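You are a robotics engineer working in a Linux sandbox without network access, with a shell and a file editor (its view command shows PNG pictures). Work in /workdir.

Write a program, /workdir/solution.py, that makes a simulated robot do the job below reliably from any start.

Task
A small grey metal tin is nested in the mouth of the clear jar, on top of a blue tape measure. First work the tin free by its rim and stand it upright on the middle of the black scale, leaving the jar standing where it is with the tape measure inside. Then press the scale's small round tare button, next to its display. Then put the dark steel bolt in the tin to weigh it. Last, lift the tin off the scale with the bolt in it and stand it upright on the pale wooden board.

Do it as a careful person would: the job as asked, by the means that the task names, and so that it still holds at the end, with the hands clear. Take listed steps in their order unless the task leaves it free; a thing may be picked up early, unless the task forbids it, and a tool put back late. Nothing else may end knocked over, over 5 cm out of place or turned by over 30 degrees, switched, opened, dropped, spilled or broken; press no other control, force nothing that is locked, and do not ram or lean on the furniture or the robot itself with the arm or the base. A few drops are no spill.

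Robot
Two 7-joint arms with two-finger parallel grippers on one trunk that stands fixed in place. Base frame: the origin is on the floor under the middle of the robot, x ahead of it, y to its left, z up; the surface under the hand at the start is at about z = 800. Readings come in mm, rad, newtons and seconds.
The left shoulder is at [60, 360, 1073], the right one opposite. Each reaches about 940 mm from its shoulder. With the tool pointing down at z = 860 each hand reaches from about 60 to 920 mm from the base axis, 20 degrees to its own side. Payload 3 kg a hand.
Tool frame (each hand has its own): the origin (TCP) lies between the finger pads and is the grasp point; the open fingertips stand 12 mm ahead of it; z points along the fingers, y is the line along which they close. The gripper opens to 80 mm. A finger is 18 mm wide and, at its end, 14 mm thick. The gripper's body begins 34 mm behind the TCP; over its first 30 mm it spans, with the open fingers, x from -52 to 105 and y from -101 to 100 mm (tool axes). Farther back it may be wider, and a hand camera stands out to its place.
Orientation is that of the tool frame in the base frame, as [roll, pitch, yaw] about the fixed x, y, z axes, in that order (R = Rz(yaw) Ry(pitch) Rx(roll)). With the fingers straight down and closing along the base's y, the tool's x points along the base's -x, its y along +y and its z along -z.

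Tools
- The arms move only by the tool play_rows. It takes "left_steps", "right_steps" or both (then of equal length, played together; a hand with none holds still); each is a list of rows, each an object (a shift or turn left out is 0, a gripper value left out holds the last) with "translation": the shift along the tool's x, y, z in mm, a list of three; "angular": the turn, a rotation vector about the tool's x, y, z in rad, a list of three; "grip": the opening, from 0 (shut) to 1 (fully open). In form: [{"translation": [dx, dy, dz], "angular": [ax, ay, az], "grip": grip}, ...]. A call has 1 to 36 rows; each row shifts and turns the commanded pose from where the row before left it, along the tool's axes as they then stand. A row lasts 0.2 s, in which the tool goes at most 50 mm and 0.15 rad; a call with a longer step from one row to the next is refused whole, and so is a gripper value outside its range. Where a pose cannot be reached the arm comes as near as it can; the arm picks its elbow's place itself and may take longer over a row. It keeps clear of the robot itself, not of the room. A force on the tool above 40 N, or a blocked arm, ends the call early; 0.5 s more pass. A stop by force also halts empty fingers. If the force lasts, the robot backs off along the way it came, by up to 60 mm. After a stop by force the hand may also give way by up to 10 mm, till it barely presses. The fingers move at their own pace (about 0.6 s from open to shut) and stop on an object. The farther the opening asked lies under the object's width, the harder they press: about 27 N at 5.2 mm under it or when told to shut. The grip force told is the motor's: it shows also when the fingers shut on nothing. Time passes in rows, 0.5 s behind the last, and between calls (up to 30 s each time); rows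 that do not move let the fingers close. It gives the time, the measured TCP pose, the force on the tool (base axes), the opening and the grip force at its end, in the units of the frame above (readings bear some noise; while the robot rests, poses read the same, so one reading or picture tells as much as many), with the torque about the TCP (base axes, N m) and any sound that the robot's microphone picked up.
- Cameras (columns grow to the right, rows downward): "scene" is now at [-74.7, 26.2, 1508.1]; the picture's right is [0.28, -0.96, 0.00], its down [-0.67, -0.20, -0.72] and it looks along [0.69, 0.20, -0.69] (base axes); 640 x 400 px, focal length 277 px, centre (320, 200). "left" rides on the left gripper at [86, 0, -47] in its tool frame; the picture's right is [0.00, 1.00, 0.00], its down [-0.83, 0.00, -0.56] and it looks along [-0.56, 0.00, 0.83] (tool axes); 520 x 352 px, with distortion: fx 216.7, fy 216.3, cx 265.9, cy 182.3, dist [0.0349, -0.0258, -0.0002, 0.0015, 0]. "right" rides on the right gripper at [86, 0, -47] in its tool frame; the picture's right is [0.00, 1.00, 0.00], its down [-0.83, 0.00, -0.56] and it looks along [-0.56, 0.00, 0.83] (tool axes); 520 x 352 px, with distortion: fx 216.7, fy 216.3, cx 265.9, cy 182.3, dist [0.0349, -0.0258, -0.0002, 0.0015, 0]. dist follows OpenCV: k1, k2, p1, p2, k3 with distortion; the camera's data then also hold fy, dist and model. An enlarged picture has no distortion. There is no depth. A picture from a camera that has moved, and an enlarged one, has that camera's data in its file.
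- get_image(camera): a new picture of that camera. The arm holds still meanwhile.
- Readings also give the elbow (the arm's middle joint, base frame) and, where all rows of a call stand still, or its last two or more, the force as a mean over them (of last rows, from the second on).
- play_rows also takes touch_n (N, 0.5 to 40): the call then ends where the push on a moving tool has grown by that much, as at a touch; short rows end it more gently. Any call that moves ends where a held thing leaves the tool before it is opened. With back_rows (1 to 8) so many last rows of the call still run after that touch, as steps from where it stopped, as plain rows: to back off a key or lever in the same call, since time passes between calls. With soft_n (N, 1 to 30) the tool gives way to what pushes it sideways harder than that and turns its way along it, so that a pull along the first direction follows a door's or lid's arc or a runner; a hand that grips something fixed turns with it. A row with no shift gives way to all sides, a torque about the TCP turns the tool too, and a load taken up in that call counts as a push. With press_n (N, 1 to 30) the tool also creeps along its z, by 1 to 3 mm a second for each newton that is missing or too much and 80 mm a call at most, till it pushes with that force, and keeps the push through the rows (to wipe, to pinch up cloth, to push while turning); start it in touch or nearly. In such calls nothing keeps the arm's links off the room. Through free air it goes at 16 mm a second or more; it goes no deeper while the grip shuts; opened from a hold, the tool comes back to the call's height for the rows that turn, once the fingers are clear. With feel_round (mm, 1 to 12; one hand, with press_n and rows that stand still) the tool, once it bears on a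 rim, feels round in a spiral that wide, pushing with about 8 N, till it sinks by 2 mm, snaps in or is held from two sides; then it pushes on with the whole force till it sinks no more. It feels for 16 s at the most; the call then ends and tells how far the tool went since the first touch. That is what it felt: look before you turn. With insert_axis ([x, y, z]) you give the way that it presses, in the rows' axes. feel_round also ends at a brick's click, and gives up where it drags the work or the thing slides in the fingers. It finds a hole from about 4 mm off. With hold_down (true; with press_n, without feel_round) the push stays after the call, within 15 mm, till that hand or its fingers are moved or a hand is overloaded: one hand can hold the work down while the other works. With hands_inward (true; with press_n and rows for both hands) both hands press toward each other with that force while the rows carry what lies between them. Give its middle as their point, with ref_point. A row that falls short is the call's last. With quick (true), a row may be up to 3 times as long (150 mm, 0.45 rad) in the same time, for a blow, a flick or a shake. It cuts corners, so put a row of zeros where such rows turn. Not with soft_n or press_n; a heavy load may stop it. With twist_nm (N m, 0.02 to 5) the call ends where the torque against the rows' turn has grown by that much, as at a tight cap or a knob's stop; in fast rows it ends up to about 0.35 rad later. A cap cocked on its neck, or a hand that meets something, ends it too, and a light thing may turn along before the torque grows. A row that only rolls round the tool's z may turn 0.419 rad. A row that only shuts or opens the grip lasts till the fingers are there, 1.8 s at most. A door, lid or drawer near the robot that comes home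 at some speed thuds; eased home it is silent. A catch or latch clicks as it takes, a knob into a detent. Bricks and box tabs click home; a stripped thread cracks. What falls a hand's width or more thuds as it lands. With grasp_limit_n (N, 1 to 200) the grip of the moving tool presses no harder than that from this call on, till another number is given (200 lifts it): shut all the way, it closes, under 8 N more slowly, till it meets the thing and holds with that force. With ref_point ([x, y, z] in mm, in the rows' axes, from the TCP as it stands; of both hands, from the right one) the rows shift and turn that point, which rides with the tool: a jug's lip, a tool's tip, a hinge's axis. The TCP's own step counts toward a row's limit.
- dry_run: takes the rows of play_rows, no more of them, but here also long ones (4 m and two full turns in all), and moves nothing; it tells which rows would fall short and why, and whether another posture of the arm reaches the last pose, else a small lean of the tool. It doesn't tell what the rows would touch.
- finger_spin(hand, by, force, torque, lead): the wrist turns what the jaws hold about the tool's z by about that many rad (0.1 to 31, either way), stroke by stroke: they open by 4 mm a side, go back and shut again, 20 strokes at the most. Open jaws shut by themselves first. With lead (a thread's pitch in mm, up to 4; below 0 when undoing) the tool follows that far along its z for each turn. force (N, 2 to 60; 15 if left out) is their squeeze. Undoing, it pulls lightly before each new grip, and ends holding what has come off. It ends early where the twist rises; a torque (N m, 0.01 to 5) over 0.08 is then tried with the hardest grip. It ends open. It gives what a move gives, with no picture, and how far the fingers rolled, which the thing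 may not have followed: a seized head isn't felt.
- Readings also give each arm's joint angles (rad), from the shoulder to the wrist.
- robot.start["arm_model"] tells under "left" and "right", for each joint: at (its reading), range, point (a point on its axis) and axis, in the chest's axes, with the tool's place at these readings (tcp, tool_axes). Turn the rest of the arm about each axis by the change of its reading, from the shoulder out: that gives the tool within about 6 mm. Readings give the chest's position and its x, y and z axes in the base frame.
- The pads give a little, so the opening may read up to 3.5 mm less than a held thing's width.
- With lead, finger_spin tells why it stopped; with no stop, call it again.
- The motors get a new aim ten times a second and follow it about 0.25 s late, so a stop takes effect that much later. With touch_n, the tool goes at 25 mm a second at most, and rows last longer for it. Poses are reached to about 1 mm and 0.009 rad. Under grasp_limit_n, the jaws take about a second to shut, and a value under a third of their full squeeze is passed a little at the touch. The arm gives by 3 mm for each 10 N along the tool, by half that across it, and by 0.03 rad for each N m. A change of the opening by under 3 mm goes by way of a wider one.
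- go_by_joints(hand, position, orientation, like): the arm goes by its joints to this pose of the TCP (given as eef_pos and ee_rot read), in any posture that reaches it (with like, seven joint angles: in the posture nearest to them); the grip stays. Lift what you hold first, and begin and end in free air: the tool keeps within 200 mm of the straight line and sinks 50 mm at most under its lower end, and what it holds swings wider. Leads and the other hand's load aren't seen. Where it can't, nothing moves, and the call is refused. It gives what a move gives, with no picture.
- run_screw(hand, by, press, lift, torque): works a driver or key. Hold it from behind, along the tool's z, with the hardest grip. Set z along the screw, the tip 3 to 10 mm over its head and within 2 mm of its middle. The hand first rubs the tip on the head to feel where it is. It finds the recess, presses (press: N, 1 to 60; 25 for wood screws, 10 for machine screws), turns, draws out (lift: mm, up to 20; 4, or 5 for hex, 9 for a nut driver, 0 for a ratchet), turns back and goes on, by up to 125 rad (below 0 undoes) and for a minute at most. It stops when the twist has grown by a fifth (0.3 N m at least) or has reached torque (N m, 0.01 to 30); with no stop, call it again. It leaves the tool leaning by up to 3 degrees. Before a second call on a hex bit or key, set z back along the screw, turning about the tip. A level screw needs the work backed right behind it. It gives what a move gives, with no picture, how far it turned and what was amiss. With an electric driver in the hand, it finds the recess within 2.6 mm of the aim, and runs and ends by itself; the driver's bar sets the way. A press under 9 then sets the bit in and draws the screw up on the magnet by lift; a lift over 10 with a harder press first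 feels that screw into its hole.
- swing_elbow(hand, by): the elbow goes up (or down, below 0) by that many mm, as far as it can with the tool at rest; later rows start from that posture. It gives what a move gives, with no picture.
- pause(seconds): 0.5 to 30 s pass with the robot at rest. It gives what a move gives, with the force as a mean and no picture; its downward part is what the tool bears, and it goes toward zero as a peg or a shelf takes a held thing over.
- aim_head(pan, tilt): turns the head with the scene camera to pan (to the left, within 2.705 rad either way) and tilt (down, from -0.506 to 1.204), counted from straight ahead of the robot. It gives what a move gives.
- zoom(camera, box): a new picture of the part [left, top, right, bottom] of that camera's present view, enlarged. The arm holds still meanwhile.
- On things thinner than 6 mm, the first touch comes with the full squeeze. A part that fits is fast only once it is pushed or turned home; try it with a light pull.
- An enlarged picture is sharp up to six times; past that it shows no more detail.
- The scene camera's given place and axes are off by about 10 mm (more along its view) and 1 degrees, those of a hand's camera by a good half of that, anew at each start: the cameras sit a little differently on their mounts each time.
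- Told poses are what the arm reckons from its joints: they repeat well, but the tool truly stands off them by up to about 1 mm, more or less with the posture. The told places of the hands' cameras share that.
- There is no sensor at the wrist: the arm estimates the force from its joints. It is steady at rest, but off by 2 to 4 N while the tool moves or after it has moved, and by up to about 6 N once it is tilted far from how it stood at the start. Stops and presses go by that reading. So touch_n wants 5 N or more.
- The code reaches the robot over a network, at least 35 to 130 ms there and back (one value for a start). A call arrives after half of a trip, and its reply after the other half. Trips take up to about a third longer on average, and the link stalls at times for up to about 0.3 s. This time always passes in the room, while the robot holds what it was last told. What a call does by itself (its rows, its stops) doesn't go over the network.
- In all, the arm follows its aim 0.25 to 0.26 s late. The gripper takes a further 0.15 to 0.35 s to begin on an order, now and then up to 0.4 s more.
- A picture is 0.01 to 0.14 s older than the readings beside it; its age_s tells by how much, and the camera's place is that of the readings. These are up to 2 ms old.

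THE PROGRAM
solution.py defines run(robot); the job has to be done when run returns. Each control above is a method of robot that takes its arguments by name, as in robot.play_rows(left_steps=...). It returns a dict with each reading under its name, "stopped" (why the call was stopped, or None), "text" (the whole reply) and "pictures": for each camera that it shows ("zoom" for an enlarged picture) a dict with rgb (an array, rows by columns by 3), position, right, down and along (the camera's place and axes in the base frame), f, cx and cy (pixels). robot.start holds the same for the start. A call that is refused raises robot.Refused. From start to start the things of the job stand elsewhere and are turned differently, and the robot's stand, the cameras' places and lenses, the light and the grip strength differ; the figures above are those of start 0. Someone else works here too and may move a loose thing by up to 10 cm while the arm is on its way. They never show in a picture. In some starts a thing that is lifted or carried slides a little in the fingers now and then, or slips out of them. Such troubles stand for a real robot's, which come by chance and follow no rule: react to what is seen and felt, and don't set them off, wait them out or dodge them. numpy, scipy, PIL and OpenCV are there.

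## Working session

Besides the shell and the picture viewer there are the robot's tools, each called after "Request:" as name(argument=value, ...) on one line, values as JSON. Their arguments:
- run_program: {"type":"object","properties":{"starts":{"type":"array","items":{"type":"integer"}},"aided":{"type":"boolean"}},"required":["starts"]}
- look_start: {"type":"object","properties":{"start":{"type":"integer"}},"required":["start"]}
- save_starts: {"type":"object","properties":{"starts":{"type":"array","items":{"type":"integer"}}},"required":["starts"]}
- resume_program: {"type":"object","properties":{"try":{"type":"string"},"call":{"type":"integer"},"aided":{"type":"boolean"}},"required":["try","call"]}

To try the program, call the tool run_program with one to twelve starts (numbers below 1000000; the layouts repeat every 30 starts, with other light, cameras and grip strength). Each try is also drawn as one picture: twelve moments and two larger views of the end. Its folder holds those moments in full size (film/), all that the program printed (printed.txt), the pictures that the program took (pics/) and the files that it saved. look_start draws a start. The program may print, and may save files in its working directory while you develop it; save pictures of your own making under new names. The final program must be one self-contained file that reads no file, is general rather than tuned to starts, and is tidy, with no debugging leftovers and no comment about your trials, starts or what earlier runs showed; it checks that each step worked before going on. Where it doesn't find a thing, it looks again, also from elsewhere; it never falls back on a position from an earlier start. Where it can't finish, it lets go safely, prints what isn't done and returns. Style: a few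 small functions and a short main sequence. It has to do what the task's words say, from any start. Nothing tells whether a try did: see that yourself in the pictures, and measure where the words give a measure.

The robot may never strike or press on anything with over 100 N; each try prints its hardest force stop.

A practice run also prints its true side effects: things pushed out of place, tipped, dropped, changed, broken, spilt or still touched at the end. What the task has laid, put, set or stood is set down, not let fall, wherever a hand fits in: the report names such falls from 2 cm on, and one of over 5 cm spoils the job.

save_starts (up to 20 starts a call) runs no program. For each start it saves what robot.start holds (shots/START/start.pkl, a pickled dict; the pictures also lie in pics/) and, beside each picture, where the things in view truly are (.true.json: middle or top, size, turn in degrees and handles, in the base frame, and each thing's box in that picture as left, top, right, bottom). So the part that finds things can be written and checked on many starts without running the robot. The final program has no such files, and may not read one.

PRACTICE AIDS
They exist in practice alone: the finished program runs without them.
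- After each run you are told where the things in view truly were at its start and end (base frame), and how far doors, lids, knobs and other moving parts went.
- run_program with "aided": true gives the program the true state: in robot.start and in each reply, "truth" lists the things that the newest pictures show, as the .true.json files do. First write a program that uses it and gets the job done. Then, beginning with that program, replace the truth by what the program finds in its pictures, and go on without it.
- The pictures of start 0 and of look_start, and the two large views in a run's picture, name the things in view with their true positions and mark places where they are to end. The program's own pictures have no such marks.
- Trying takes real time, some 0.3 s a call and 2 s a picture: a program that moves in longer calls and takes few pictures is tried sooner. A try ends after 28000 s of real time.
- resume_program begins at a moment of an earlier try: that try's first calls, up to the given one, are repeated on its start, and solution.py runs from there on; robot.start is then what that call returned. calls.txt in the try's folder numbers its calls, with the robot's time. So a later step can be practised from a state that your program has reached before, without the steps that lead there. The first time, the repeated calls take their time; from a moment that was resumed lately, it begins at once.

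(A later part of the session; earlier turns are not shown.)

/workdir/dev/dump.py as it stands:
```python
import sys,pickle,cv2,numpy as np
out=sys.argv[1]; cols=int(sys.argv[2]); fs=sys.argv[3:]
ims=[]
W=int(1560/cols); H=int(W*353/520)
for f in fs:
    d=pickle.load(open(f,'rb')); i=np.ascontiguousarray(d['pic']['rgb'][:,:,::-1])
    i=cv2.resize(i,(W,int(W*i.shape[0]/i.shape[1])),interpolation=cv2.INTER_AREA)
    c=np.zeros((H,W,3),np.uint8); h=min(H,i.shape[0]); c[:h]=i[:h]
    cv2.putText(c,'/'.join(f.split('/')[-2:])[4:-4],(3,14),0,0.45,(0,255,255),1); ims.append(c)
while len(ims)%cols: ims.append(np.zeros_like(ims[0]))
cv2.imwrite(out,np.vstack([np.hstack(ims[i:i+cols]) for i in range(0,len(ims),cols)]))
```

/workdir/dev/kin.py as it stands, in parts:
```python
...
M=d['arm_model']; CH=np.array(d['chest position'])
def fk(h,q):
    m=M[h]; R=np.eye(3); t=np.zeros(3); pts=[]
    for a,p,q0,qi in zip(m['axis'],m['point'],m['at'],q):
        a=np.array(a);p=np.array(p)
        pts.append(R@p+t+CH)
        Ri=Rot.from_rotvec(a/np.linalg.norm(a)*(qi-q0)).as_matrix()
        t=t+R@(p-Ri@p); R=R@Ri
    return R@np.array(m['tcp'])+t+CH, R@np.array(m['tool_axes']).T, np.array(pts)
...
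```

```bash
cd /workdir; for s in 2 3 5 6 8 10; do echo == $s; grep -n "leant\|MOVED\|LOST\|cand" runs/009_start$s/printed.txt | cut -c1-230 | head -12; done; for s in 1 4 7 9 11 12; do echo == $s; grep -n "leant\|MOVED\|LOST\|cand" runs/009_start$s/printed.txt | cut -c1-230 | head -12; done; ls runs/009_start2/film
```

```text
== 2
37:  cand 0 11 every row is in reach
40:t=77.3 left pos=[818.2, 165.2, 833.8] F=[0.0, 1.7, -0.2] w=30.2 gf=0.1 q=[0.03, 0.91, 0.2, 1.51, -1.08, 0.21, -2.09] stop= ['the left forearm leant on something, up to 30 N']
42:t=78.6 left pos=[820.0, 163.2, 835.5] F=[0.7, 1.8, 0.1] w=30.2 gf=0.0 q=[0.04, 0.91, 0.19, 1.51, -1.08, 0.21, -2.08] stop=stopped in row 4 (left hand): the arm was blocked (forearm on something outside); the commanded pose is n
45:t=79.5 left pos=[814.7, 166.4, 836.1] F=[0.2, 0.2, 0.2] w=30.2 gf=0.1 q=[0.02, 0.89, 0.22, 1.53, -1.06, 0.22, -2.11] stop= ['the left forearm leant on something, up to 9 N', 'hardest press of base, trunk or arm so far: 45 N', '
49:LOST
52:  cand 0 11 every row is in reach
55:t=90.3 left pos=[817.7, 163.0, 833.8] F=[0.8, 2.1, 0.0] w=29.8 gf=0.1 q=[0.04, 0.91, 0.19, 1.51, -1.05, 0.2, -2.1] stop= ['the left forearm leant on something, up to 28 N', 'hardest press of base, trunk or arm so far: 45 N', 's
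57:t=91.5 left pos=[819.8, 161.7, 835.9] F=[-0.1, 1.6, 0.6] w=29.8 gf=0.1 q=[0.04, 0.91, 0.19, 1.51, -1.06, 0.2, -2.09] stop=stopped in row 3 (left hand): the arm was blocked (forearm on something outside); the commanded pose is n
60:t=92.3 left pos=[814.6, 166.1, 836.0] F=[1.2, 1.6, 1.0] w=29.8 gf=0.2 q=[0.03, 0.89, 0.2, 1.53, -1.05, 0.21, -2.11] stop= ['the left forearm leant on something, up to 9 N', 'hardest press of base, trunk or arm so far: 45 N', 's
65:LOST
68:  cand 0 11 every row is in reach
71:t=102.9 left pos=[816.7, 163.4, 834.1] F=[0.3, 1.4, 0.4] w=30.0 gf=0.0 q=[0.05, 0.9, 0.18, 1.52, -1.04, 0.2, -2.09] stop= ['the left forearm leant on something, up to 24 N', 'hardest press of base, trunk or arm so far: 45 N', '
== 3
38:  cand 22 -20 every row is in reach
42:t=79.6 left pos=[845.9, 72.5, 818.5] F=[-0.7, 1.3, -0.9] w=56.4 gf=0.1 q=[-0.15, 1.26, 0.7, 1.2, -0.79, 0.34, -3.22] stop= ['the left wrist leant on something, up to 27 N', 'hardest press of base, trunk or arm so far: 34 N']
45:t=80.3 left pos=[842.9, 73.2, 815.5] F=[2.8, -0.2, 4.1] w=56.4 gf=0.1 q=[-0.16, 1.25, 0.7, 1.22, -0.79, 0.35, -3.21] stop= ['the left wrist leant on something, up to 26 N', 'hardest press of base, trunk or arm so far: 34 N']
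47:t=81.7 left pos=[842.4, 73.0, 815.5] F=[1.1, 0.5, 7.3] w=6.8 gf=32.0 q=[-0.16, 1.25, 0.7, 1.22, -0.79, 0.36, -3.22] stop= ['the left forearm leant on something, up to 11 N', 'hardest press of base, trunk or arm so far: 34 N']
52:  cand 0 -20 every row is in reach
56:t=95.3 left pos=[833.5, 80.6, 819.5] F=[0.5, 1.1, 0.0] w=29.6 gf=0.1 q=[-0.18, 1.21, 0.68, 1.3, -0.81, 0.3, -3.18] stop= ['the left forearm leant on something, up to 33 N', 'hardest press of base, trunk or arm so far: 34 N']
59:t=96.0 left pos=[831.0, 82.6, 815.6] F=[2.0, 0.7, 3.3] w=29.9 gf=0.1 q=[-0.19, 1.21, 0.68, 1.31, -0.8, 0.32, -3.18] stop= ['the left forearm leant on something, up to 33 N', 'hardest press of base, trunk or arm so far: 34 N']
61:t=97.2 left pos=[830.2, 83.0, 815.5] F=[0.0, 0.9, -0.8] w=6.5 gf=32.4 q=[-0.19, 1.2, 0.68, 1.31, -0.8, 0.31, -3.18] stop= ['the left forearm leant on something, up to 13 N', 'hardest press of base, trunk or arm so far: 34 N']
62:t=99.1 left pos=[830.9, 81.7, 949.6] F=[-1.2, 1.4, -1.4] w=6.5 gf=32.1 q=[-0.28, 0.99, 0.82, 1.4, -0.73, 0.47, -3.19] stop= ['the left forearm leant on something, up to 12 N', 'hardest press of base, trunk or arm so far: 34 N']
64:MOVED bolt [842.0, 73.0, 806.0] [843.0, 71.0, 940.0] -130.0 -130.0
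67:MOVED bolt [843.0, 71.0, 940.0] [677.0, 169.0, 962.0] -130.0 -38.0
74:MOVED bolt [677.0, 169.0, 962.0] [666.0, 154.0, 828.0] -38.0 -39.0
== 5
37:  cand 0 15 every row is in reach
40:t=77.3 left pos=[881.3, 95.6, 844.9] F=[-1.0, 0.4, -0.7] w=30.0 gf=0.0 q=[0.1, 1.17, 0.34, 1.05, -0.93, 0.45, -2.28] stop=stopped in row 5 (left hand): the arm was blocked (forearm on something outside); the commanded pose is n
42:t=79.6 left pos=[883.4, 93.9, 846.9] F=[-1.5, 0.2, -0.1] w=30.0 gf=0.2 q=[0.11, 1.17, 0.33, 1.04, -0.93, 0.45, -2.27] stop=stopped in row 9 (left hand): the arm was blocked (forearm on something outside); the commanded pose is 
45:t=80.3 left pos=[876.2, 101.2, 845.8] F=[-0.8, 1.6, 0.4] w=30.0 gf=0.1 q=[0.09, 1.14, 0.34, 1.09, -0.92, 0.46, -2.29] stop= ['the left forearm leant on something, up to 8 N', 'hardest press of base, trunk or arm so far: 49 N', 
50:LOST
53:  cand 0 15 every row is in reach
56:t=90.9 left pos=[881.4, 95.4, 844.6] F=[1.0, 0.5, 0.2] w=30.0 gf=0.1 q=[0.11, 1.16, 0.31, 1.05, -0.9, 0.44, -2.3] stop=stopped in row 5 (left hand): the arm was blocked (forearm on something outside); the commanded pose is now 
58:t=93.4 left pos=[882.3, 95.1, 846.0] F=[0.7, 1.0, 0.0] w=30.0 gf=0.1 q=[0.12, 1.16, 0.31, 1.05, -0.9, 0.43, -2.29] stop=stopped in row 10 (left hand): the arm was blocked (forearm on something outside); the commanded pose is no
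61:t=94.4 left pos=[876.0, 100.3, 845.4] F=[0.3, 1.3, 0.9] w=30.0 gf=0.1 q=[0.1, 1.13, 0.32, 1.09, -0.89, 0.46, -2.3] stop= ['the left forearm leant on something, up to 8 N', 'hardest press of base, trunk or arm so far: 49 N', 'st
66:LOST
69:  cand 0 15 every row is in reach
72:t=105.5 left pos=[880.0, 95.0, 844.9] F=[-1.3, 1.2, 0.2] w=29.6 gf=0.1 q=[0.13, 1.15, 0.28, 1.07, -0.88, 0.42, -2.29] stop=stopped in row 5 (left hand): the arm was blocked (forearm on something outside); the commanded pose is 
== 6
36:  cand 16 -20 every row is in reach
40:t=78.8 left pos=[851.4, 72.8, 818.3] F=[2.1, -0.1, 1.2] w=55.6 gf=0.0 q=[-0.13, 1.26, 0.68, 1.17, -0.76, 0.34, -3.23] stop= ['the left wrist leant on something, up to 31 N', 'hardest press of base, trunk or arm so far: 31 N']
43:t=79.6 left pos=[847.9, 73.5, 815.6] F=[1.9, -0.2, 0.5] w=55.6 gf=0.1 q=[-0.15, 1.26, 0.7, 1.19, -0.75, 0.36, -3.26] stop= ['the left wrist leant on something, up to 31 N', 'hardest press of base, trunk or arm so far: 31 N']
45:t=81.1 left pos=[846.8, 73.2, 815.0] F=[3.4, -0.2, 1.3] w=6.6 gf=38.1 q=[-0.15, 1.26, 0.7, 1.19, -0.75, 0.36, -3.26] stop= ['the left wrist leant on something, up to 16 N', 'hardest press of base, trunk or arm so far: 31 N']
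46:t=82.3 left pos=[845.6, 71.5, 814.9] F=[-0.3, -3.7, 7.1] w=29.1 gf=0.0 q=[-0.14, 1.26, 0.7, 1.19, -0.75, 0.36, -3.25] stop= ['the left wrist leant on something, up to 12 N', 'hardest press of base, trunk or arm so far: 31 N']
51:  cand 0 -20 every row is in reach
55:t=93.6 left pos=[845.3, 76.6, 817.4] F=[0.7, -0.3, -0.7] w=29.5 gf=0.0 q=[-0.15, 1.25, 0.68, 1.22, -0.77, 0.33, -3.23] stop= ['the left wrist leant on something, up to 22 N', 'hardest press of base, trunk or arm so far: 31 N']
58:t=94.4 left pos=[843.3, 76.6, 816.4] F=[1.2, -0.6, 0.3] w=29.5 gf=0.0 q=[-0.16, 1.24, 0.68, 1.23, -0.77, 0.33, -3.23] stop= ['the left wrist leant on something, up to 22 N', 'hardest press of base, trunk or arm so far: 31 N']
60:t=95.5 left pos=[842.8, 76.9, 816.2] F=[0.7, -1.2, 1.7] w=6.6 gf=38.0 q=[-0.16, 1.24, 0.68, 1.23, -0.77, 0.33, -3.23] stop= ['the left wrist leant on something, up to 15 N', 'hardest press of base, trunk or arm so far: 31 N']
61:t=97.5 left pos=[843.0, 77.2, 948.9] F=[2.4, 0.0, 1.5] w=6.6 gf=37.9 q=[-0.24, 1.02, 0.8, 1.33, -0.7, 0.5, -3.22] stop= ['the left wrist leant on something, up to 12 N', 'hardest press of base, trunk or arm so far: 31 N']
63:MOVED bolt [849.0, 72.0, 806.0] [848.0, 73.0, 938.0] 50.0 50.0
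66:MOVED bolt [848.0, 73.0, 938.0] [670.0, 208.0, 965.0] 50.0 146.0
== 8
37:  cand 0 -19 every row is in reach
41:t=79.5 left pos=[832.5, 192.6, 819.7] F=[-1.7, -0.8, -1.4] w=30.1 gf=0.1 q=[-0.32, 1.09, 0.58, 1.48, -0.76, 0.18, -3.13] stop= ['the left forearm leant on something, up to 39 N', 'hardest press of base, trunk or arm so far: 39 
44:t=80.3 left pos=[828.1, 193.0, 817.7] F=[-0.9, -0.8, -2.4] w=30.1 gf=0.0 q=[-0.32, 1.08, 0.58, 1.5, -0.76, 0.18, -3.13] stop= ['the left forearm leant on something, up to 39 N', 'hardest press of base, trunk or arm so far: 39 N
46:t=81.5 left pos=[828.2, 193.5, 817.5] F=[-0.9, -0.4, -1.9] w=6.7 gf=28.3 q=[-0.32, 1.08, 0.59, 1.5, -0.76, 0.18, -3.13] stop= ['the left forearm leant on something, up to 24 N', 'hardest press of base, trunk or arm so far: 39 N
47:t=83.4 left pos=[829.4, 193.1, 947.4] F=[-2.2, 1.0, 0.0] w=6.7 gf=28.2 q=[-0.45, 0.87, 0.77, 1.58, -0.68, 0.38, -3.17] stop= ['the left forearm leant on something, up to 22 N', 'hardest press of base, trunk or arm so far: 39 N'
49:MOVED bolt [841.0, 186.0, 806.0] [842.0, 185.0, 936.0] -122.0 -121.0
52:MOVED bolt [842.0, 185.0, 936.0] [675.0, 217.0, 961.0] -121.0 -33.0
59:MOVED bolt [675.0, 217.0, 961.0] [664.0, 207.0, 828.0] -33.0 -41.0
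71:MOVED bolt [664.0, 207.0, 828.0] [665.0, 207.0, 853.0] -41.0 -42.0
75:MOVED bolt [665.0, 207.0, 853.0] [619.0, -253.0, 854.0] -42.0 -73.0
82:MOVED bolt [619.0, -253.0, 854.0] [623.0, -252.0, 825.0] -73.0 -73.0
== 10
37:  cand 46 -20 every row is in reach
41:t=80.3 left pos=[853.1, 80.1, 817.0] F=[1.5, -1.0, -1.7] w=55.7 gf=0.1 q=[-0.16, 1.28, 0.7, 1.17, -0.78, 0.36, -3.23] stop= ['the left wrist leant on something, up to 27 N']
44:t=81.2 left pos=[849.3, 80.1, 815.9] F=[2.8, -1.8, -0.9] w=55.7 gf=0.0 q=[-0.16, 1.27, 0.7, 1.19, -0.78, 0.36, -3.22] stop= ['the left wrist leant on something, up to 27 N']
46:t=82.8 left pos=[849.4, 80.4, 815.5] F=[3.5, -0.7, -0.6] w=6.9 gf=22.2 q=[-0.16, 1.27, 0.7, 1.19, -0.78, 0.36, -3.22] stop= ['the left wrist leant on something, up to 18 N']
47:t=84.0 left pos=[849.4, 80.5, 815.4] F=[3.8, -0.5, -0.8] w=30.0 gf=0.1 q=[-0.16, 1.27, 0.7, 1.19, -0.78, 0.36, -3.22] stop= ['the left wrist leant on something, up to 19 N']
48:t=85.4 left pos=[848.9, 80.8, 918.1] F=[2.3, -3.5, -1.3] w=30.0 gf=0.1 q=[-0.23, 1.09, 0.79, 1.29, -0.74, 0.48, -3.22] stop= ['the left wrist leant on something, up to 19 N']
51:  cand 0 -19 every row is in reach
55:t=95.3 left pos=[848.0, 83.2, 819.3] F=[1.1, -0.6, 0.5] w=30.0 gf=0.0 q=[-0.17, 1.25, 0.69, 1.22, -0.79, 0.32, -3.2] stop= ['the left wrist leant on something, up to 21 N', 'hardest press of base, trunk or arm so far: 35 N']
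58:t=96.1 left pos=[844.4, 84.2, 815.6] F=[1.5, -1.4, 1.0] w=30.0 gf=0.1 q=[-0.18, 1.25, 0.7, 1.23, -0.79, 0.34, -3.21] stop= ['the left wrist leant on something, up to 20 N', 'hardest press of base, trunk or arm so far: 35 N']
60:t=97.5 left pos=[843.4, 85.2, 815.1] F=[2.9, 0.8, 7.0] w=6.9 gf=22.0 q=[-0.17, 1.24, 0.69, 1.23, -0.79, 0.35, -3.2] stop= ['the left wrist leant on something, up to 13 N', 'hardest press of base, trunk or arm so far: 35 N']
63:MOVED bolt [851.0, 79.0, 806.0] [852.0, 78.0, 940.0] 51.0 51.0
66:MOVED bolt [852.0, 78.0, 940.0] [672.0, 161.0, 965.0] 51.0 142.0
== 1
36:  cand 37 60 every row is in reach
48:  cand 1 58 every row is in reach
58:MOVED bolt [799.0, 116.0, 806.0] [800.0, 116.0, 942.0] -50.0 -50.0
61:MOVED bolt [800.0, 116.0, 942.0] [676.0, 217.0, 963.0] -50.0 -34.0
68:MOVED bolt [676.0, 217.0, 963.0] [669.0, 207.0, 828.0] -34.0 -31.0
79:MOVED bolt [669.0, 207.0, 828.0] [670.0, 205.0, 852.0] -31.0 -31.0
82:MOVED bolt [670.0, 205.0, 852.0] [581.0, -119.0, 854.0] -31.0 -49.0
89:MOVED bolt [581.0, -119.0, 854.0] [583.0, -118.0, 825.0] -49.0 -49.0
== 4
39:  cand 18 60 every row is in reach
51:  cand 1 60 every row is in reach
61:MOVED bolt [809.0, 193.0, 806.0] [810.0, 193.0, 941.0] -43.0 -44.0
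64:MOVED bolt [810.0, 193.0, 941.0] [672.0, 163.0, 962.0] -44.0 -32.0
71:MOVED bolt [672.0, 163.0, 962.0] [667.0, 149.0, 828.0] -32.0 -38.0
82:MOVED bolt [667.0, 149.0, 828.0] [671.0, 160.0, 852.0] -38.0 -57.0
85:MOVED bolt [671.0, 160.0, 852.0] [591.0, -130.0, 851.0] -57.0 -74.0
92:MOVED bolt [591.0, -130.0, 851.0] [590.0, -130.0, 825.0] -74.0 -75.0
== 7
38:  cand 1 57 left hand would fall short: row 2 (row 2: the arm is stretched; short by 11.0 mm and 0.035 rad; no clear posture reaches the last pose from here)
39:  cand 4 60 left hand would fall short: row 2 (row 2: the arm is stretched; short by 18.0 mm and 0.087 rad; no clear posture reaches the last pose from here)
40:  cand 7 50 every row is in reach
44:t=82.7 left pos=[898.9, 166.5, 815.3] F=[-0.5, 2.0, 0.5] w=30.5 gf=0.1 q=[0.26, 1.38, 0.13, 0.61, -0.79, 0.9, -1.8] stop= ['the left forearm leant on something, up to 19 N']
47:t=83.5 left pos=[896.9, 168.2, 815.0] F=[3.1, -1.5, 6.5] w=29.6 gf=0.1 q=[0.25, 1.34, 0.13, 0.68, -0.81, 0.88, -1.78] stop= ['the left forearm leant on something, up to 19 N']
52:MOVED bolt [903.0, 173.0, 806.0] [904.0, 174.0, 939.0] 134.0 127.0
55:MOVED bolt [904.0, 174.0, 939.0] [721.0, 165.0, 966.0] 127.0 144.0
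62:MOVED bolt [721.0, 165.0, 966.0] [729.0, 155.0, 828.0] 144.0 -23.0
73:MOVED bolt [729.0, 155.0, 828.0] [732.0, 159.0, 853.0] -23.0 -30.0
77:MOVED bolt [732.0, 159.0, 853.0] [676.0, -273.0, 851.0] -30.0 -61.0
84:MOVED bolt [676.0, -273.0, 851.0] [676.0, -272.0, 825.0] -61.0 -62.0
== 9
37:  cand 47 60 left hand would fall short: row 2 (row 2: the arm is stretched; short by 36.0 mm and 0.175 rad; no clear posture reaches the last pose from here)
38:  cand 53 -20 every row is in reach
50:  cand 0 -19 every row is in reach
60:MOVED bolt [899.0, 105.0, 806.0] [900.0, 104.0, 942.0] 54.0 54.0
63:MOVED bolt [900.0, 104.0, 942.0] [675.0, 162.0, 965.0] 54.0 138.0
70:MOVED bolt [675.0, 162.0, 965.0] [668.0, 162.0, 828.0] 138.0 136.0
81:MOVED bolt [668.0, 162.0, 828.0] [669.0, 160.0, 853.0] 136.0 135.0
84:MOVED bolt [669.0, 160.0, 853.0] [661.0, -218.0, 853.0] 135.0 107.0
91:MOVED bolt [661.0, -218.0, 853.0] [662.0, -218.0, 825.0] 107.0 107.0
== 11
36:  cand 29 60 every row is in reach
48:  cand 1 60 every row is in reach
58:MOVED bolt [774.0, 2.0, 806.0] [773.0, 1.0, 943.0] 123.0 123.0
61:MOVED bolt [773.0, 1.0, 943.0] [621.0, 111.0, 966.0] 123.0 136.0
68:MOVED bolt [621.0, 111.0, 966.0] [612.0, 108.0, 828.0] 136.0 -154.0
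79:MOVED bolt [612.0, 108.0, 828.0] [627.0, 112.0, 852.0] -154.0 128.0
82:MOVED bolt [627.0, 112.0, 852.0] [621.0, -166.0, 851.0] 128.0 106.0
89:MOVED bolt [621.0, -166.0, 851.0] [622.0, -165.0, 825.0] 106.0 106.0
== 12
36:  cand 0 22 every row is in reach
46:MOVED bolt [750.0, 113.0, 806.0] [750.0, 113.0, 941.0] 92.0 92.0
49:MOVED bolt [750.0, 113.0, 941.0] [622.0, 211.0, 963.0] 92.0 142.0
56:MOVED bolt [622.0, 211.0, 963.0] [621.0, 204.0, 828.0] 142.0 152.0
69:MOVED bolt [621.0, 204.0, 828.0] [622.0, 203.0, 853.0] 152.0 151.0
73:MOVED bolt [622.0, 203.0, 853.0] [568.0, -195.0, 854.0] 151.0 124.0
80:MOVED bolt [568.0, -195.0, 854.0] [568.0, -195.0, 825.0] 124.0 124.0
00_0s.png
01_14s.png
02_30s.png
03_43s.png
04_57s.png
05_69s.png
06_83s.png
07_95s.png
08_110s.png
09_125s.png
10_141s.png
11_156s.png
```

View /workdir/runs/009_start2/film.png

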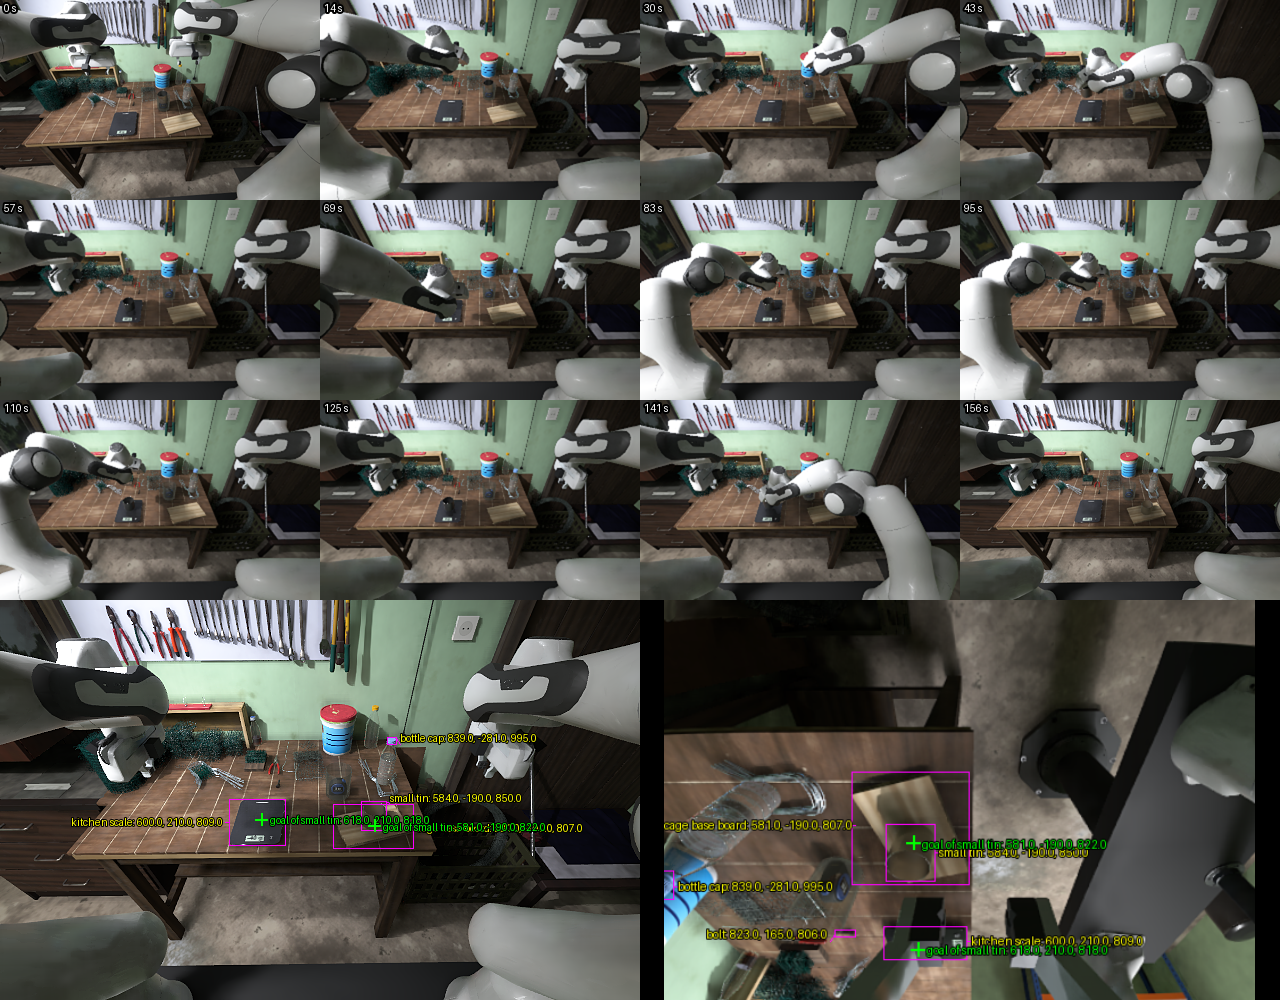

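```bash
cd /workdir; cat > dev/arm_contact.py <<'E'
import sys,re,pickle,glob,numpy as np
sys.path.insert(0,'dev')
from kin import *
np.set_printoptions(precision=0,suppress=True,linewidth=200)
print(M['left']['range'])
for s in range(1,13):
    f=sorted(glob.glob(f'runs/009_start{s}/*boltB.pkl'))[0]
    T=pickle.load(open(f,'rb'))['truth']; tin=np.array(T['small tin']['centre'])+[0,0,35]
    L=open(f'runs/009_start{s}/printed.txt').read().split('\n')
    k=[i for i,l in enumerate(L) if l.startswith('table at')][0]
    for l in L[k-6:k]:
        m=re.search(r'left pos=(\[.*?\]).*q=(\[.*?\])',l)
        if not m: continue
        p=np.array(eval(m[1]))
        if p[2]>860: continue
        q=eval(m[2]); P,R,pts=fk('left',q)
        e,w=pts[3],pts[5]
        # distance of rim to forearm axis
        a=np.linspace(0,6.28,60); rim=tin+37*np.c_[np.cos(a),np.sin(a),0*a]
        ax=(w-pts[4]); 
        d5=R # placeholder
        seg=e+np.linspace(0,1,50)[:,None]*(w-e)
        D=np.linalg.norm(rim[:,None]-seg[None],axis=2); i,j=np.unravel_index(D.argmin(),D.shape)
        print(s,'leant' in l or 'blocked' in l,'tcp',p,'elb',e,'wrist',w,'j7',pts[6],'tin',tin,'d',D.min().round(),'frac',round(j/49,2),'q5',q[4])
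E
python3 dev/arm_contact.py
```

```text
[[-2.86234, 2.86234], [-1.72788, 1.72788], [-2.86234, 2.86234], [0.10472, 3.03687], [-2.86234, 2.86234], [-0.57596, 3.12414], [-3.64774, 2.07694]]
1 False tcp [798. 115. 826.] elb [ 349.  260. 1187.] wrist [ 661.  108. 1004.] j7 [753.  75. 906.] tin [672. 212. 888.] d 134.0 frac 1.0 q5 -0.99
1 False tcp [798. 115. 816.] elb [ 352.  260. 1181.] wrist [663. 113. 994.] j7 [755.  80. 895.] tin [672. 212. 888.] d 123.0 frac 1.0 q5 -0.99
2 True tcp [818. 165. 834.] elb [ 359.  335. 1203.] wrist [667. 250. 975.] j7 [760. 168. 913.] tin [620. 211. 888.] d 91.0 frac 1.0 q5 -1.08
2 True tcp [820. 163. 836.] elb [ 358.  333. 1203.] wrist [667. 249. 974.] j7 [760. 167. 912.] tin [620. 211. 888.] d 90.0 frac 1.0 q5 -1.08
3 False tcp [844.  73. 827.] elb [ 384.  358. 1116.] wrist [693. 190. 941.] j7 [798. 109. 902.] tin [670. 160. 888.] d 53.0 frac 1.0 q5 -0.79
3 True tcp [846.  72. 818.] elb [ 385.  355. 1110.] wrist [695. 189. 937.] j7 [802. 108. 902.] tin [670. 160. 888.] d 49.0 frac 1.0 q5 -0.79
4 False tcp [807. 192. 825.] elb [ 352.  286. 1199.] wrist [ 674.  177. 1003.] j7 [769. 153. 904.] tin [671. 159. 888.] d 116.0 frac 1.0 q5 -0.96
4 False tcp [807. 191. 815.] elb [ 355.  286. 1193.] wrist [677. 177. 997.] j7 [771. 152. 898.] tin [671. 159. 888.] d 110.0 frac 1.0 q5 -0.96
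5 True tcp [881.  96. 845.] elb [ 377.  301. 1125.] wrist [715. 169. 974.] j7 [821.  97. 921.] tin [671. 158. 888.] d 86.0 frac 1.0 q5 -0.93
5 True tcp [883.  94. 847.] elb [ 377.  298. 1124.] wrist [716. 166. 976.] j7 [823.  95. 924.] tin [671. 158. 888.] d 88.0 frac 1.0 q5 -0.93
6 False tcp [848.  73. 826.] elb [ 384.  353. 1115.] wrist [697. 186. 946.] j7 [804. 106. 909.] tin [672. 208. 888.] d 58.0 frac 1.0 q5 -0.75
6 True tcp [851.  73. 818.] elb [ 385.  350. 1109.] wrist [700. 188. 940.] j7 [808. 109. 905.] tin [672. 208. 888.] d 52.0 frac 1.0 q5 -0.76
7 False tcp [897. 169. 826.] elb [ 375.  272. 1079.] wrist [739. 157. 988.] j7 [853. 135. 912.] tin [720. 159. 888.] d 101.0 frac 1.0 q5 -0.82
7 True tcp [899. 166. 815.] elb [ 372.  266. 1053.] wrist [738. 148. 973.] j7 [852. 126. 897.] tin [720. 159. 888.] d 86.0 frac 1.0 q5 -0.79
8 False tcp [829. 193. 825.] elb [ 368.  419. 1165.] wrist [668. 299. 942.] j7 [781. 229. 904.] tin [670. 211. 888.] d 74.0 frac 1.0 q5 -0.75
8 True tcp [832. 193. 820.] elb [ 371.  415. 1158.] wrist [671. 299. 934.] j7 [785. 228. 898.] tin [670. 211. 888.] d 68.0 frac 1.0 q5 -0.76
9 False tcp [898. 106. 827.] elb [ 386.  336. 1068.] wrist [736. 204. 949.] j7 [853. 140. 911.] tin [674. 161. 888.] d 72.0 frac 1.0 q5 -0.73
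9 False tcp [898. 107. 815.] elb [ 385.  332. 1058.] wrist [736. 204. 937.] j7 [854. 141. 899.] tin [674. 161. 888.] d 62.0 frac 0.98 q5 -0.72
10 False tcp [851.  80. 826.] elb [ 384.  358. 1113.] wrist [698. 192. 945.] j7 [805. 112. 908.] tin [671. 159. 888.] d 58.0 frac 1.0 q5 -0.78
10 True tcp [853.  80. 817.] elb [ 385.  359. 1103.] wrist [701. 200. 932.] j7 [810. 123. 895.] tin [671. 159. 888.] d 46.0 frac 1.0 q5 -0.78
11 False tcp [772.   1. 826.] elb [ 342.  223. 1165.] wrist [ 633.   10. 1009.] j7 [722. -37. 913.] tin [620. 109. 888.] d 136.0 frac 1.0 q5 -1.06
11 False tcp [772.   0. 815.] elb [ 345.  223. 1155.] wrist [635.  14. 992.] j7 [723. -32. 895.] tin [620. 109. 888.] d 119.0 frac 1.0 q5 -1.06
12 False tcp [743. 114. 826.] elb [ 331.  293. 1243.] wrist [615. 197. 988.] j7 [683. 112. 903.] tin [620. 210. 888.] d 103.0 frac 1.0 q5 -1.29
12 False tcp [743. 112. 816.] elb [ 334.  290. 1237.] wrist [617. 196. 982.] j7 [685. 110. 896.] tin [620. 210. 888.] d 97.0 frac 1.0 q5 -1.31
```

```bash
cd /workdir; python3 - <<'E'
import json,glob,pickle,numpy as np
for s in range(30):
    T={}
    for f in glob.glob(f'shots/{s}/pics/*.true.json'):
        j=json.load(open(f))
        for t in (j if isinstance(j,list) else j.get('things',j)):
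            T[t['name']]=t
    sc=np.array(T['kitchen scale']['centre']) if 'kitchen scale' in T else None
    b=T.get('bolt'); bd=T.get('cage base board'); j=T.get('brush jar')
    print(s,'scale',sc[:2] if sc is not None else None,T.get('kitchen scale',{}).get('yaw'),'jar',j and j['centre'][:2],'bolt',b and (b['centre'][:2],b['yaw'], (np.array(b['centre'])-sc)[:2]),'board',bd and (bd['centre'][:2],bd['yaw']))
E
```

```text
0 scale [650. 160.] -90.0 jar None bolt ([856.0, 78.0], 173.0, array([206., -82.])) board ([608.0, -81.0], 85.0)
1 scale [650. 210.] -90.0 jar [810.0, -80.0] bolt ([799.0, 116.0], -12.0, array([149., -94.])) board ([588.0, -114.0], 91.0)
2 scale [600. 210.] -90.0 jar [760.0, -80.0] bolt ([823.0, 165.0], 87.0, array([223., -45.])) board ([581.0, -190.0], -75.0)
3 scale [650. 160.] -90.0 jar [810.0, -130.0] bolt ([844.0, 73.0], -152.0, array([194., -87.])) board ([662.0, -90.0], 97.0)
4 scale [650. 160.] -90.0 jar [810.0, -130.0] bolt ([808.0, 192.0], -25.0, array([158.,  32.])) board ([585.0, -132.0], -93.0)
5 scale [650. 160.] -90.0 jar None bolt ([890.0, 100.0], -92.0, array([240., -60.])) board ([624.0, -284.0], 179.0)
6 scale [650. 210.] -90.0 jar [810.0, -80.0] bolt ([849.0, 73.0], 34.0, array([ 199., -137.])) board ([623.0, -177.0], 59.0)Traceback (most recent call last):
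  File "<stdin>", line 10, in <module>
TypeError: unsupported operand type(s) for -: 'float' and 'NoneType'
```

```bash
cd /workdir; python3 - <<'E'
import json,glob,pickle,numpy as np
for s in range(30):
    T={}
    for f in glob.glob(f'shots/{s}/pics/*.true.json'):
        j=json.load(open(f))
        for t in (j if isinstance(j,list) else j.get('things',j)):
            T[t['name']]=t
    off=None
    for n,c in (('kitchen scale',(650,160)),('brush jar',(810,-130)),('water bottle',(889,-331))):
        if n in T: off=np.array(T[n]['centre'][:2])-c; break
    b=T.get('bolt'); bd=T.get('cage base board')
    print(s,'off',off,'z',T.get('kitchen scale',{}).get('centre',[0,0,0])[2],'bolt',b and off is not None and (np.array(b['centre'][:2])-off,b['yaw']+90, 'djar',round(np.linalg.norm(np.array(b['centre'][:2])-off-(810,-130))),'dsh',round(np.linalg.norm(np.array(b['centre'][:2])-(60,360)))),'board',bd and off is not None and (np.array(bd['centre'][:2])-off,bd['yaw']))
print({k:(v.get('centre'),v.get('size')) for k,v in T.items()})
E
python3 dev/dump.py viz/m.png 3 runs/009_start{1,5,8}/0{1,5,9}_*.pkl
```

```text
0 off [0. 0.] z 809.0 bolt (array([856.,  78.]), 263.0, 'djar', 213, 'dsh', 844) board (array([608., -81.]), 85.0)
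1 off [ 0. 50.] z 809.0 bolt (array([799.,  66.]), 78.0, 'djar', 196, 'dsh', 778) board (array([ 588., -164.]), 91.0)
2 off [-50.  50.] z 809.0 bolt (array([873., 115.]), 177.0, 'djar', 253, 'dsh', 788) board (array([ 631., -240.]), -75.0)
3 off [0. 0.] z 809.0 bolt (array([844.,  73.]), -62.0, 'djar', 206, 'dsh', 835) board (array([662., -90.]), 97.0)
4 off [0. 0.] z 809.0 bolt (array([808., 192.]), 65.0, 'djar', 322, 'dsh', 767) board (array([ 585., -132.]), -93.0)
5 off [0. 0.] z 809.0 bolt (array([890., 100.]), -2.0, 'djar', 244, 'dsh', 870) board (array([ 624., -284.]), 179.0)
6 off [ 0. 50.] z 809.0 bolt (array([849.,  23.]), 124.0, 'djar', 158, 'dsh', 840) board (array([ 623., -227.]), 59.0)
7 off None z 0 bolt False board False
8 off [ 0. 50.] z 809.0 bolt (array([841., 136.]), -32.0, 'djar', 268, 'dsh', 800) board (array([ 623., -302.]), -66.0)
9 off [0. 0.] z 809.0 bolt (array([899., 106.]), 90.0, 'djar', 252, 'dsh', 877) board (array([ 667., -219.]), -89.0)
10 off [0. 0.] z 809.0 bolt (array([851.,  80.]), 95.0, 'djar', 214, 'dsh', 839) board (array([ 625., -253.]), 122.0)
11 off [-50. -50.] z 809.0 bolt (array([822.,  51.]), 242.0, 'djar', 181, 'dsh', 797) board (array([ 662., -118.]), 83.0)
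12 off [-50.  50.] z 809.0 bolt (array([800.,  63.]), 182.0, 'djar', 193, 'dsh', 733) board (array([ 617., -237.]), -123.0)
13 off [0. 0.] z 809.0 bolt (array([899., 153.]), -66.0, 'djar', 297, 'dsh', 864) board (array([ 596., -233.]), -78.0)
14 off [-50.   0.] z 809.0 bolt (array([877., 122.]), 70.0, 'djar', 261, 'dsh', 803) board (array([ 625., -150.]), 86.0)
15 off [-50.   0.] z 809.0 bolt (array([770.,  36.]), 4.0, 'djar', 171, 'dsh', 735) board (array([ 623., -183.]), -104.0)
16 off [-50.   0.] z 809.0 bolt (array([822., 107.]), 86.0, 'djar', 237, 'dsh', 756) board (array([ 641., -221.]), -86.0)
17 off [0. 0.] z 809.0 bolt (array([862., 200.]), 121.0, 'djar', 334, 'dsh', 818) board (array([ 620., -185.]), -117.0)
18 off [ 0. 50.] z 809.0 bolt (array([911., 179.]), 79.0, 'djar', 325, 'dsh', 861) board (array([ 619., -242.]), -128.0)
19 off None z 0 bolt False board False
20 off None z 0 bolt False board False
21 off [ 0. 50.] z 809.0 bolt (array([809., 196.]), 125.0, 'djar', 326, 'dsh', 758) board (array([ 616., -160.]), -58.0)
22 off [-50.   0.] z 809.0 bolt (array([846., 143.]), 256.0, 'djar', 275, 'dsh', 767) board (array([ 629., -274.]), 1.0)
23 off [  0. -50.] z 809.0 bolt (array([849.,  59.]), 243.0, 'djar', 193, 'dsh', 864) board (array([ 604., -128.]), 100.0)
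24 off [-50.  50.] z 809.0 bolt (array([913., 128.]), 95.0, 'djar', 278, 'dsh', 823) board (array([598., -89.]), -87.0)
25 off [-50.   0.] z 809.0 bolt (array([801., -19.]), -46.0, 'djar', 111, 'dsh', 788) board (array([ 585., -116.]), -84.0)
26 off None z 0 bolt False board False
27 off [0. 0.] z 809.0 bolt (array([818.,  16.]), 77.0, 'djar', 146, 'dsh', 832) board (array([ 615., -317.]), 4.0)
28 off [-50.   0.] z 809.0 bolt (array([835., 156.]), 227.0, 'djar', 287, 'dsh', 753) board (array([600., -91.]), -79.0)
29 off [0. 0.] z 809.0 bolt (array([796.,  90.]), -48.0, 'djar', 220, 'dsh', 784) board (array([ 626., -158.]), -82.0)
{'small tin': ([810.0, -126.0, 906.0], [74.0, 74.0, 70.0]), 'kitchen scale pan': (None, [146.0, 140.0]), 'kitchen scale tare button': ([564.0, 105.0, 819.0], None), 'bolt': ([796.0, 90.0, 806.0], [16.0, 50.0, 14.0]), 'cage base board': ([626.0, -158.0, 807.0], [240.0, 140.0, 15.0]), 'kitchen scale': ([650.0, 160.0, 809.0], [170.0, 220.0, 18.0]), 'bottle cap': ([889.0, -331.0, 995.0], [33.0, 33.0, 13.0]), 'brush jar': ([810.0, -130.0, 860.0], [100.0, 98.0, 120.0]), 'tape measure': ([810.0, -130.0, 837.0], [72.0, 32.0, 67.0])}
```

View /workdir/viz/m.png

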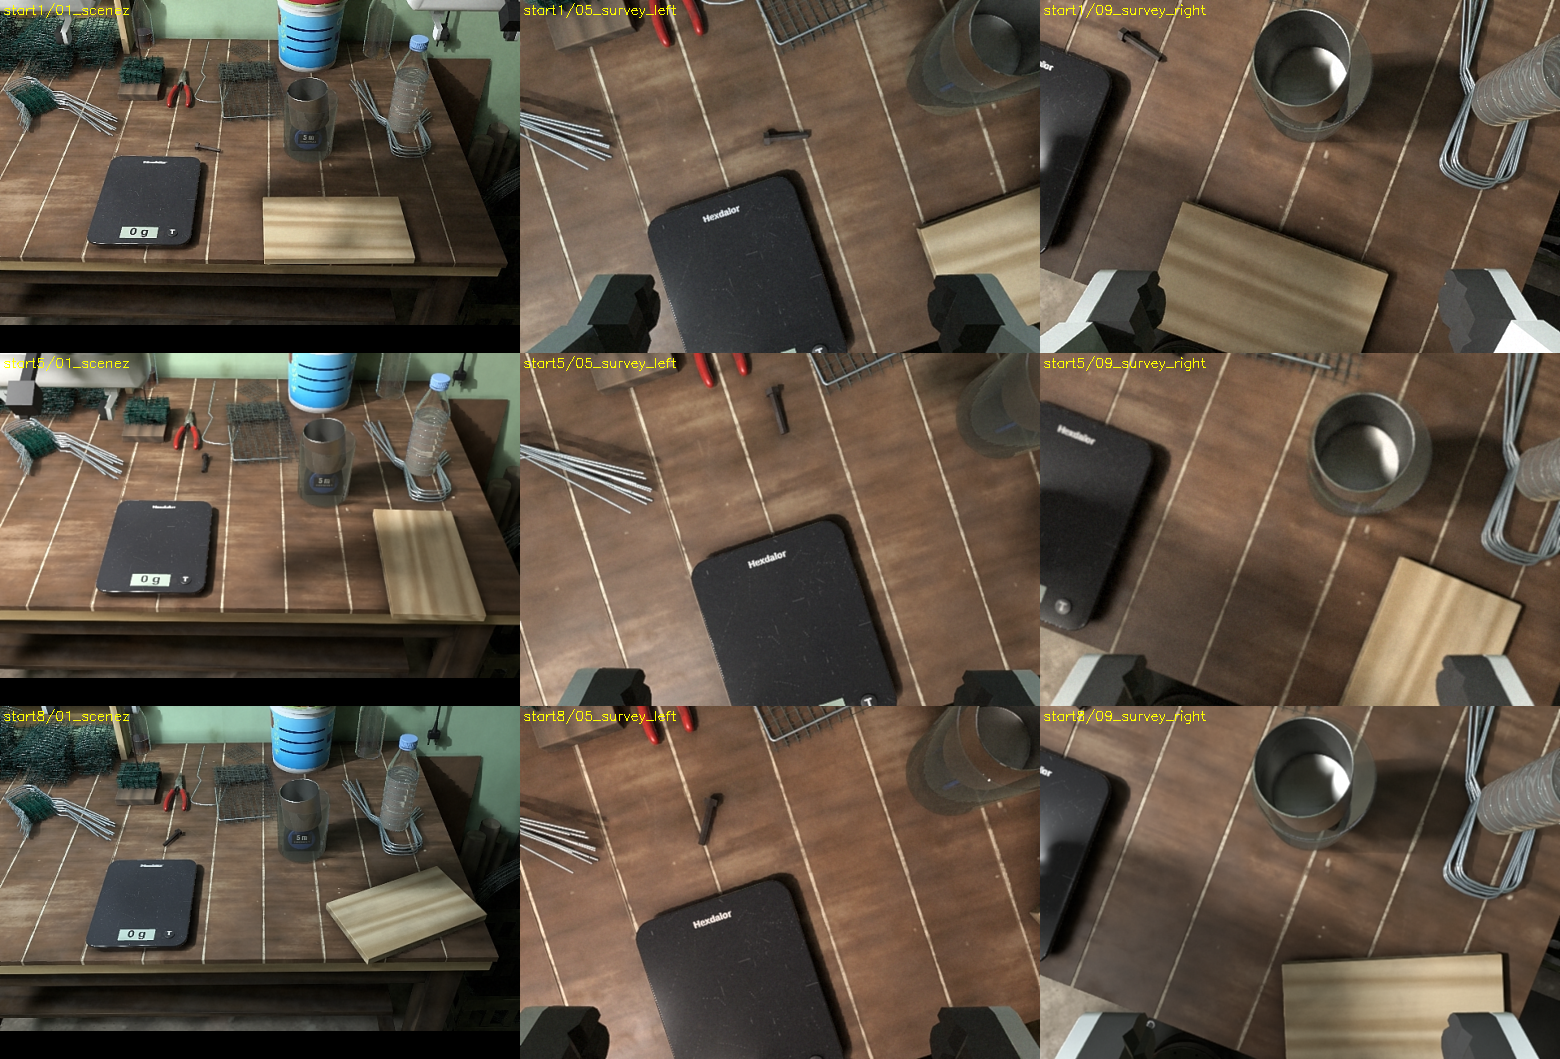

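```bash
cd /workdir; python3 dev/dump.py viz/m.png 4 runs/009_start3/00_cal_left.pkl runs/009_start3/0{2,3,4}_*.pkl runs/009_start3/00_cal_right.pkl runs/009_start3/0{6,7,8}_*.pkl runs/009_start3/1{0,1,2,3,4,5,6,7}_*.pkl; python3 - <<'E'
import pickle
d=pickle.load(open('/workdir/runs/009_start3/02_cal_left.pkl','rb'));print({k:v for k,v in d['pic'].items() if k!='rgb'}, d['pose'])
d=pickle.load(open('/workdir/runs/009_start3/05_survey_left.pkl','rb'));print({k:v for k,v in d['pic'].items() if k!='rgb'}, d['pose'])
d=pickle.load(open('/workdir/runs/009_start3/01_scenez.pkl','rb'));print({k:v for k,v in d['pic'].items() if k!='rgb'}, d['truth'])
E
```

```text
{'position': array([ 603.6,  129.2, 1146.1]), 'right': array([-0.0021,  1.    , -0.0022]), 'down': array([0.9111, 0.0027, 0.4122]), 'along': array([ 0.4122, -0.0012, -0.9111]), 'f': 216.7, 'cx': 265.9, 'cy': 182.3, 'fy': 216.3, 'dist': array([ 0.0349, -0.0258, -0.0002,  0.0015,  0.    ]), 'model': 'radial', 'age_s': 0.13} (array([ 680.5,  129.9, 1085.5]), array([[-0.98506643, -0.00421105, -0.17212321],
       [-0.00353902,  0.99998487, -0.00421105],
       [ 0.17213834, -0.00353902, -0.98506643]]))
{'position': array([ 760.1,  129.1, 1199.3]), 'right': array([-0.3152, -0.949 , -0.005 ]), 'down': array([-0.949 ,  0.3152,  0.0012]), 'along': array([ 4.0e-04,  5.2e-03, -1.0e+00]), 'f': 354.8, 'cx': 260.4, 'cy': 175.1, 'age_s': 0.138} (array([ 718.7,  142.7, 1112.6]), array([[ 0.78399531, -0.31537561,  0.53468643],
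       [-0.26329275, -0.94895565, -0.17366662],
       [ 0.56216393, -0.00462524, -0.82701289]]))
{'position': array([ -68.5,   -0. , 1512.6]), 'right': array([-8.e-04, -1.e+00,  0.e+00]), 'down': array([-6.591e-01,  5.000e-04, -7.521e-01]), 'along': array([ 7.521e-01, -6.000e-04, -6.591e-01]), 'f': 824.2, 'cx': 320.0, 'cy': 200.0, 'age_s': 0.128} {'small tin': {'name': 'small tin', 'centre': [809.0, -126.0, 906.0], 'size': [74.0, 74.0, 70.0], 'yaw': -90.0, 'tilt': 7, 'foot_top_z': [865.0, 946.0]}, 'kitchen scale pan': {'name': 'kitchen scale pan', 'top': [668.0, 160.0, 818.0], 'size': [146.0, 140.0], 'yaw': -90.0}, 'kitchen scale tare button': {'name': 'kitchen scale tare button', 'centre': [564.0, 105.0, 819.0], 'handles': [[564.0, 105.0, 821.0]], 'moves': 'slides', 'axis': [0.0, 0.0, -1.0], 'now': -0.0, 'shut_open': [0.0, 2.0]}, 'bolt': {'name': 'bolt', 'centre': [844.0, 73.0, 806.0], 'size': [16.0, 50.0, 14.0], 'yaw': -152.0, 'tilt': 4, 'foot_top_z': [797.0, 814.0]}, 'cage base board': {'name': 'cage base board', 'centre': [662.0, -90.0, 807.0], 'size': [240.0, 140.0, 15.0], 'yaw': 97.0, 'tilt': 0, 'foot_top_z': [800.0, 815.0]}, 'kitchen scale': {'name': 'kitchen scale', 'centre': [650.0, 160.0, 809.0], 'size': [170.0, 220.0, 18.0], 'yaw': -90.0, 'tilt': 0, 'foot_top_z': [800.0, 818.0]}, 'bottle cap': {'name': 'bottle cap', 'centre': [889.0, -331.0, 995.0], 'size': [33.0, 33.0, 13.0], 'yaw': -70.0, 'tilt': 0, 'foot_top_z': [988.0, 1001.0]}, 'brush jar': {'name': 'brush jar', 'centre': [810.0, -130.0, 860.0], 'size': [100.0, 98.0, 120.0], 'yaw': -90.0, 'tilt': 0, 'foot_top_z': [800.0, 920.0]}, 'tape measure': {'name': 'tape measure', 'centre': [810.0, -130.0, 837.0], 'size': [72.0, 32.0, 67.0], 'yaw': -90.0, 'tilt': 1, 'foot_top_z': [804.0, 871.0]}}
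```

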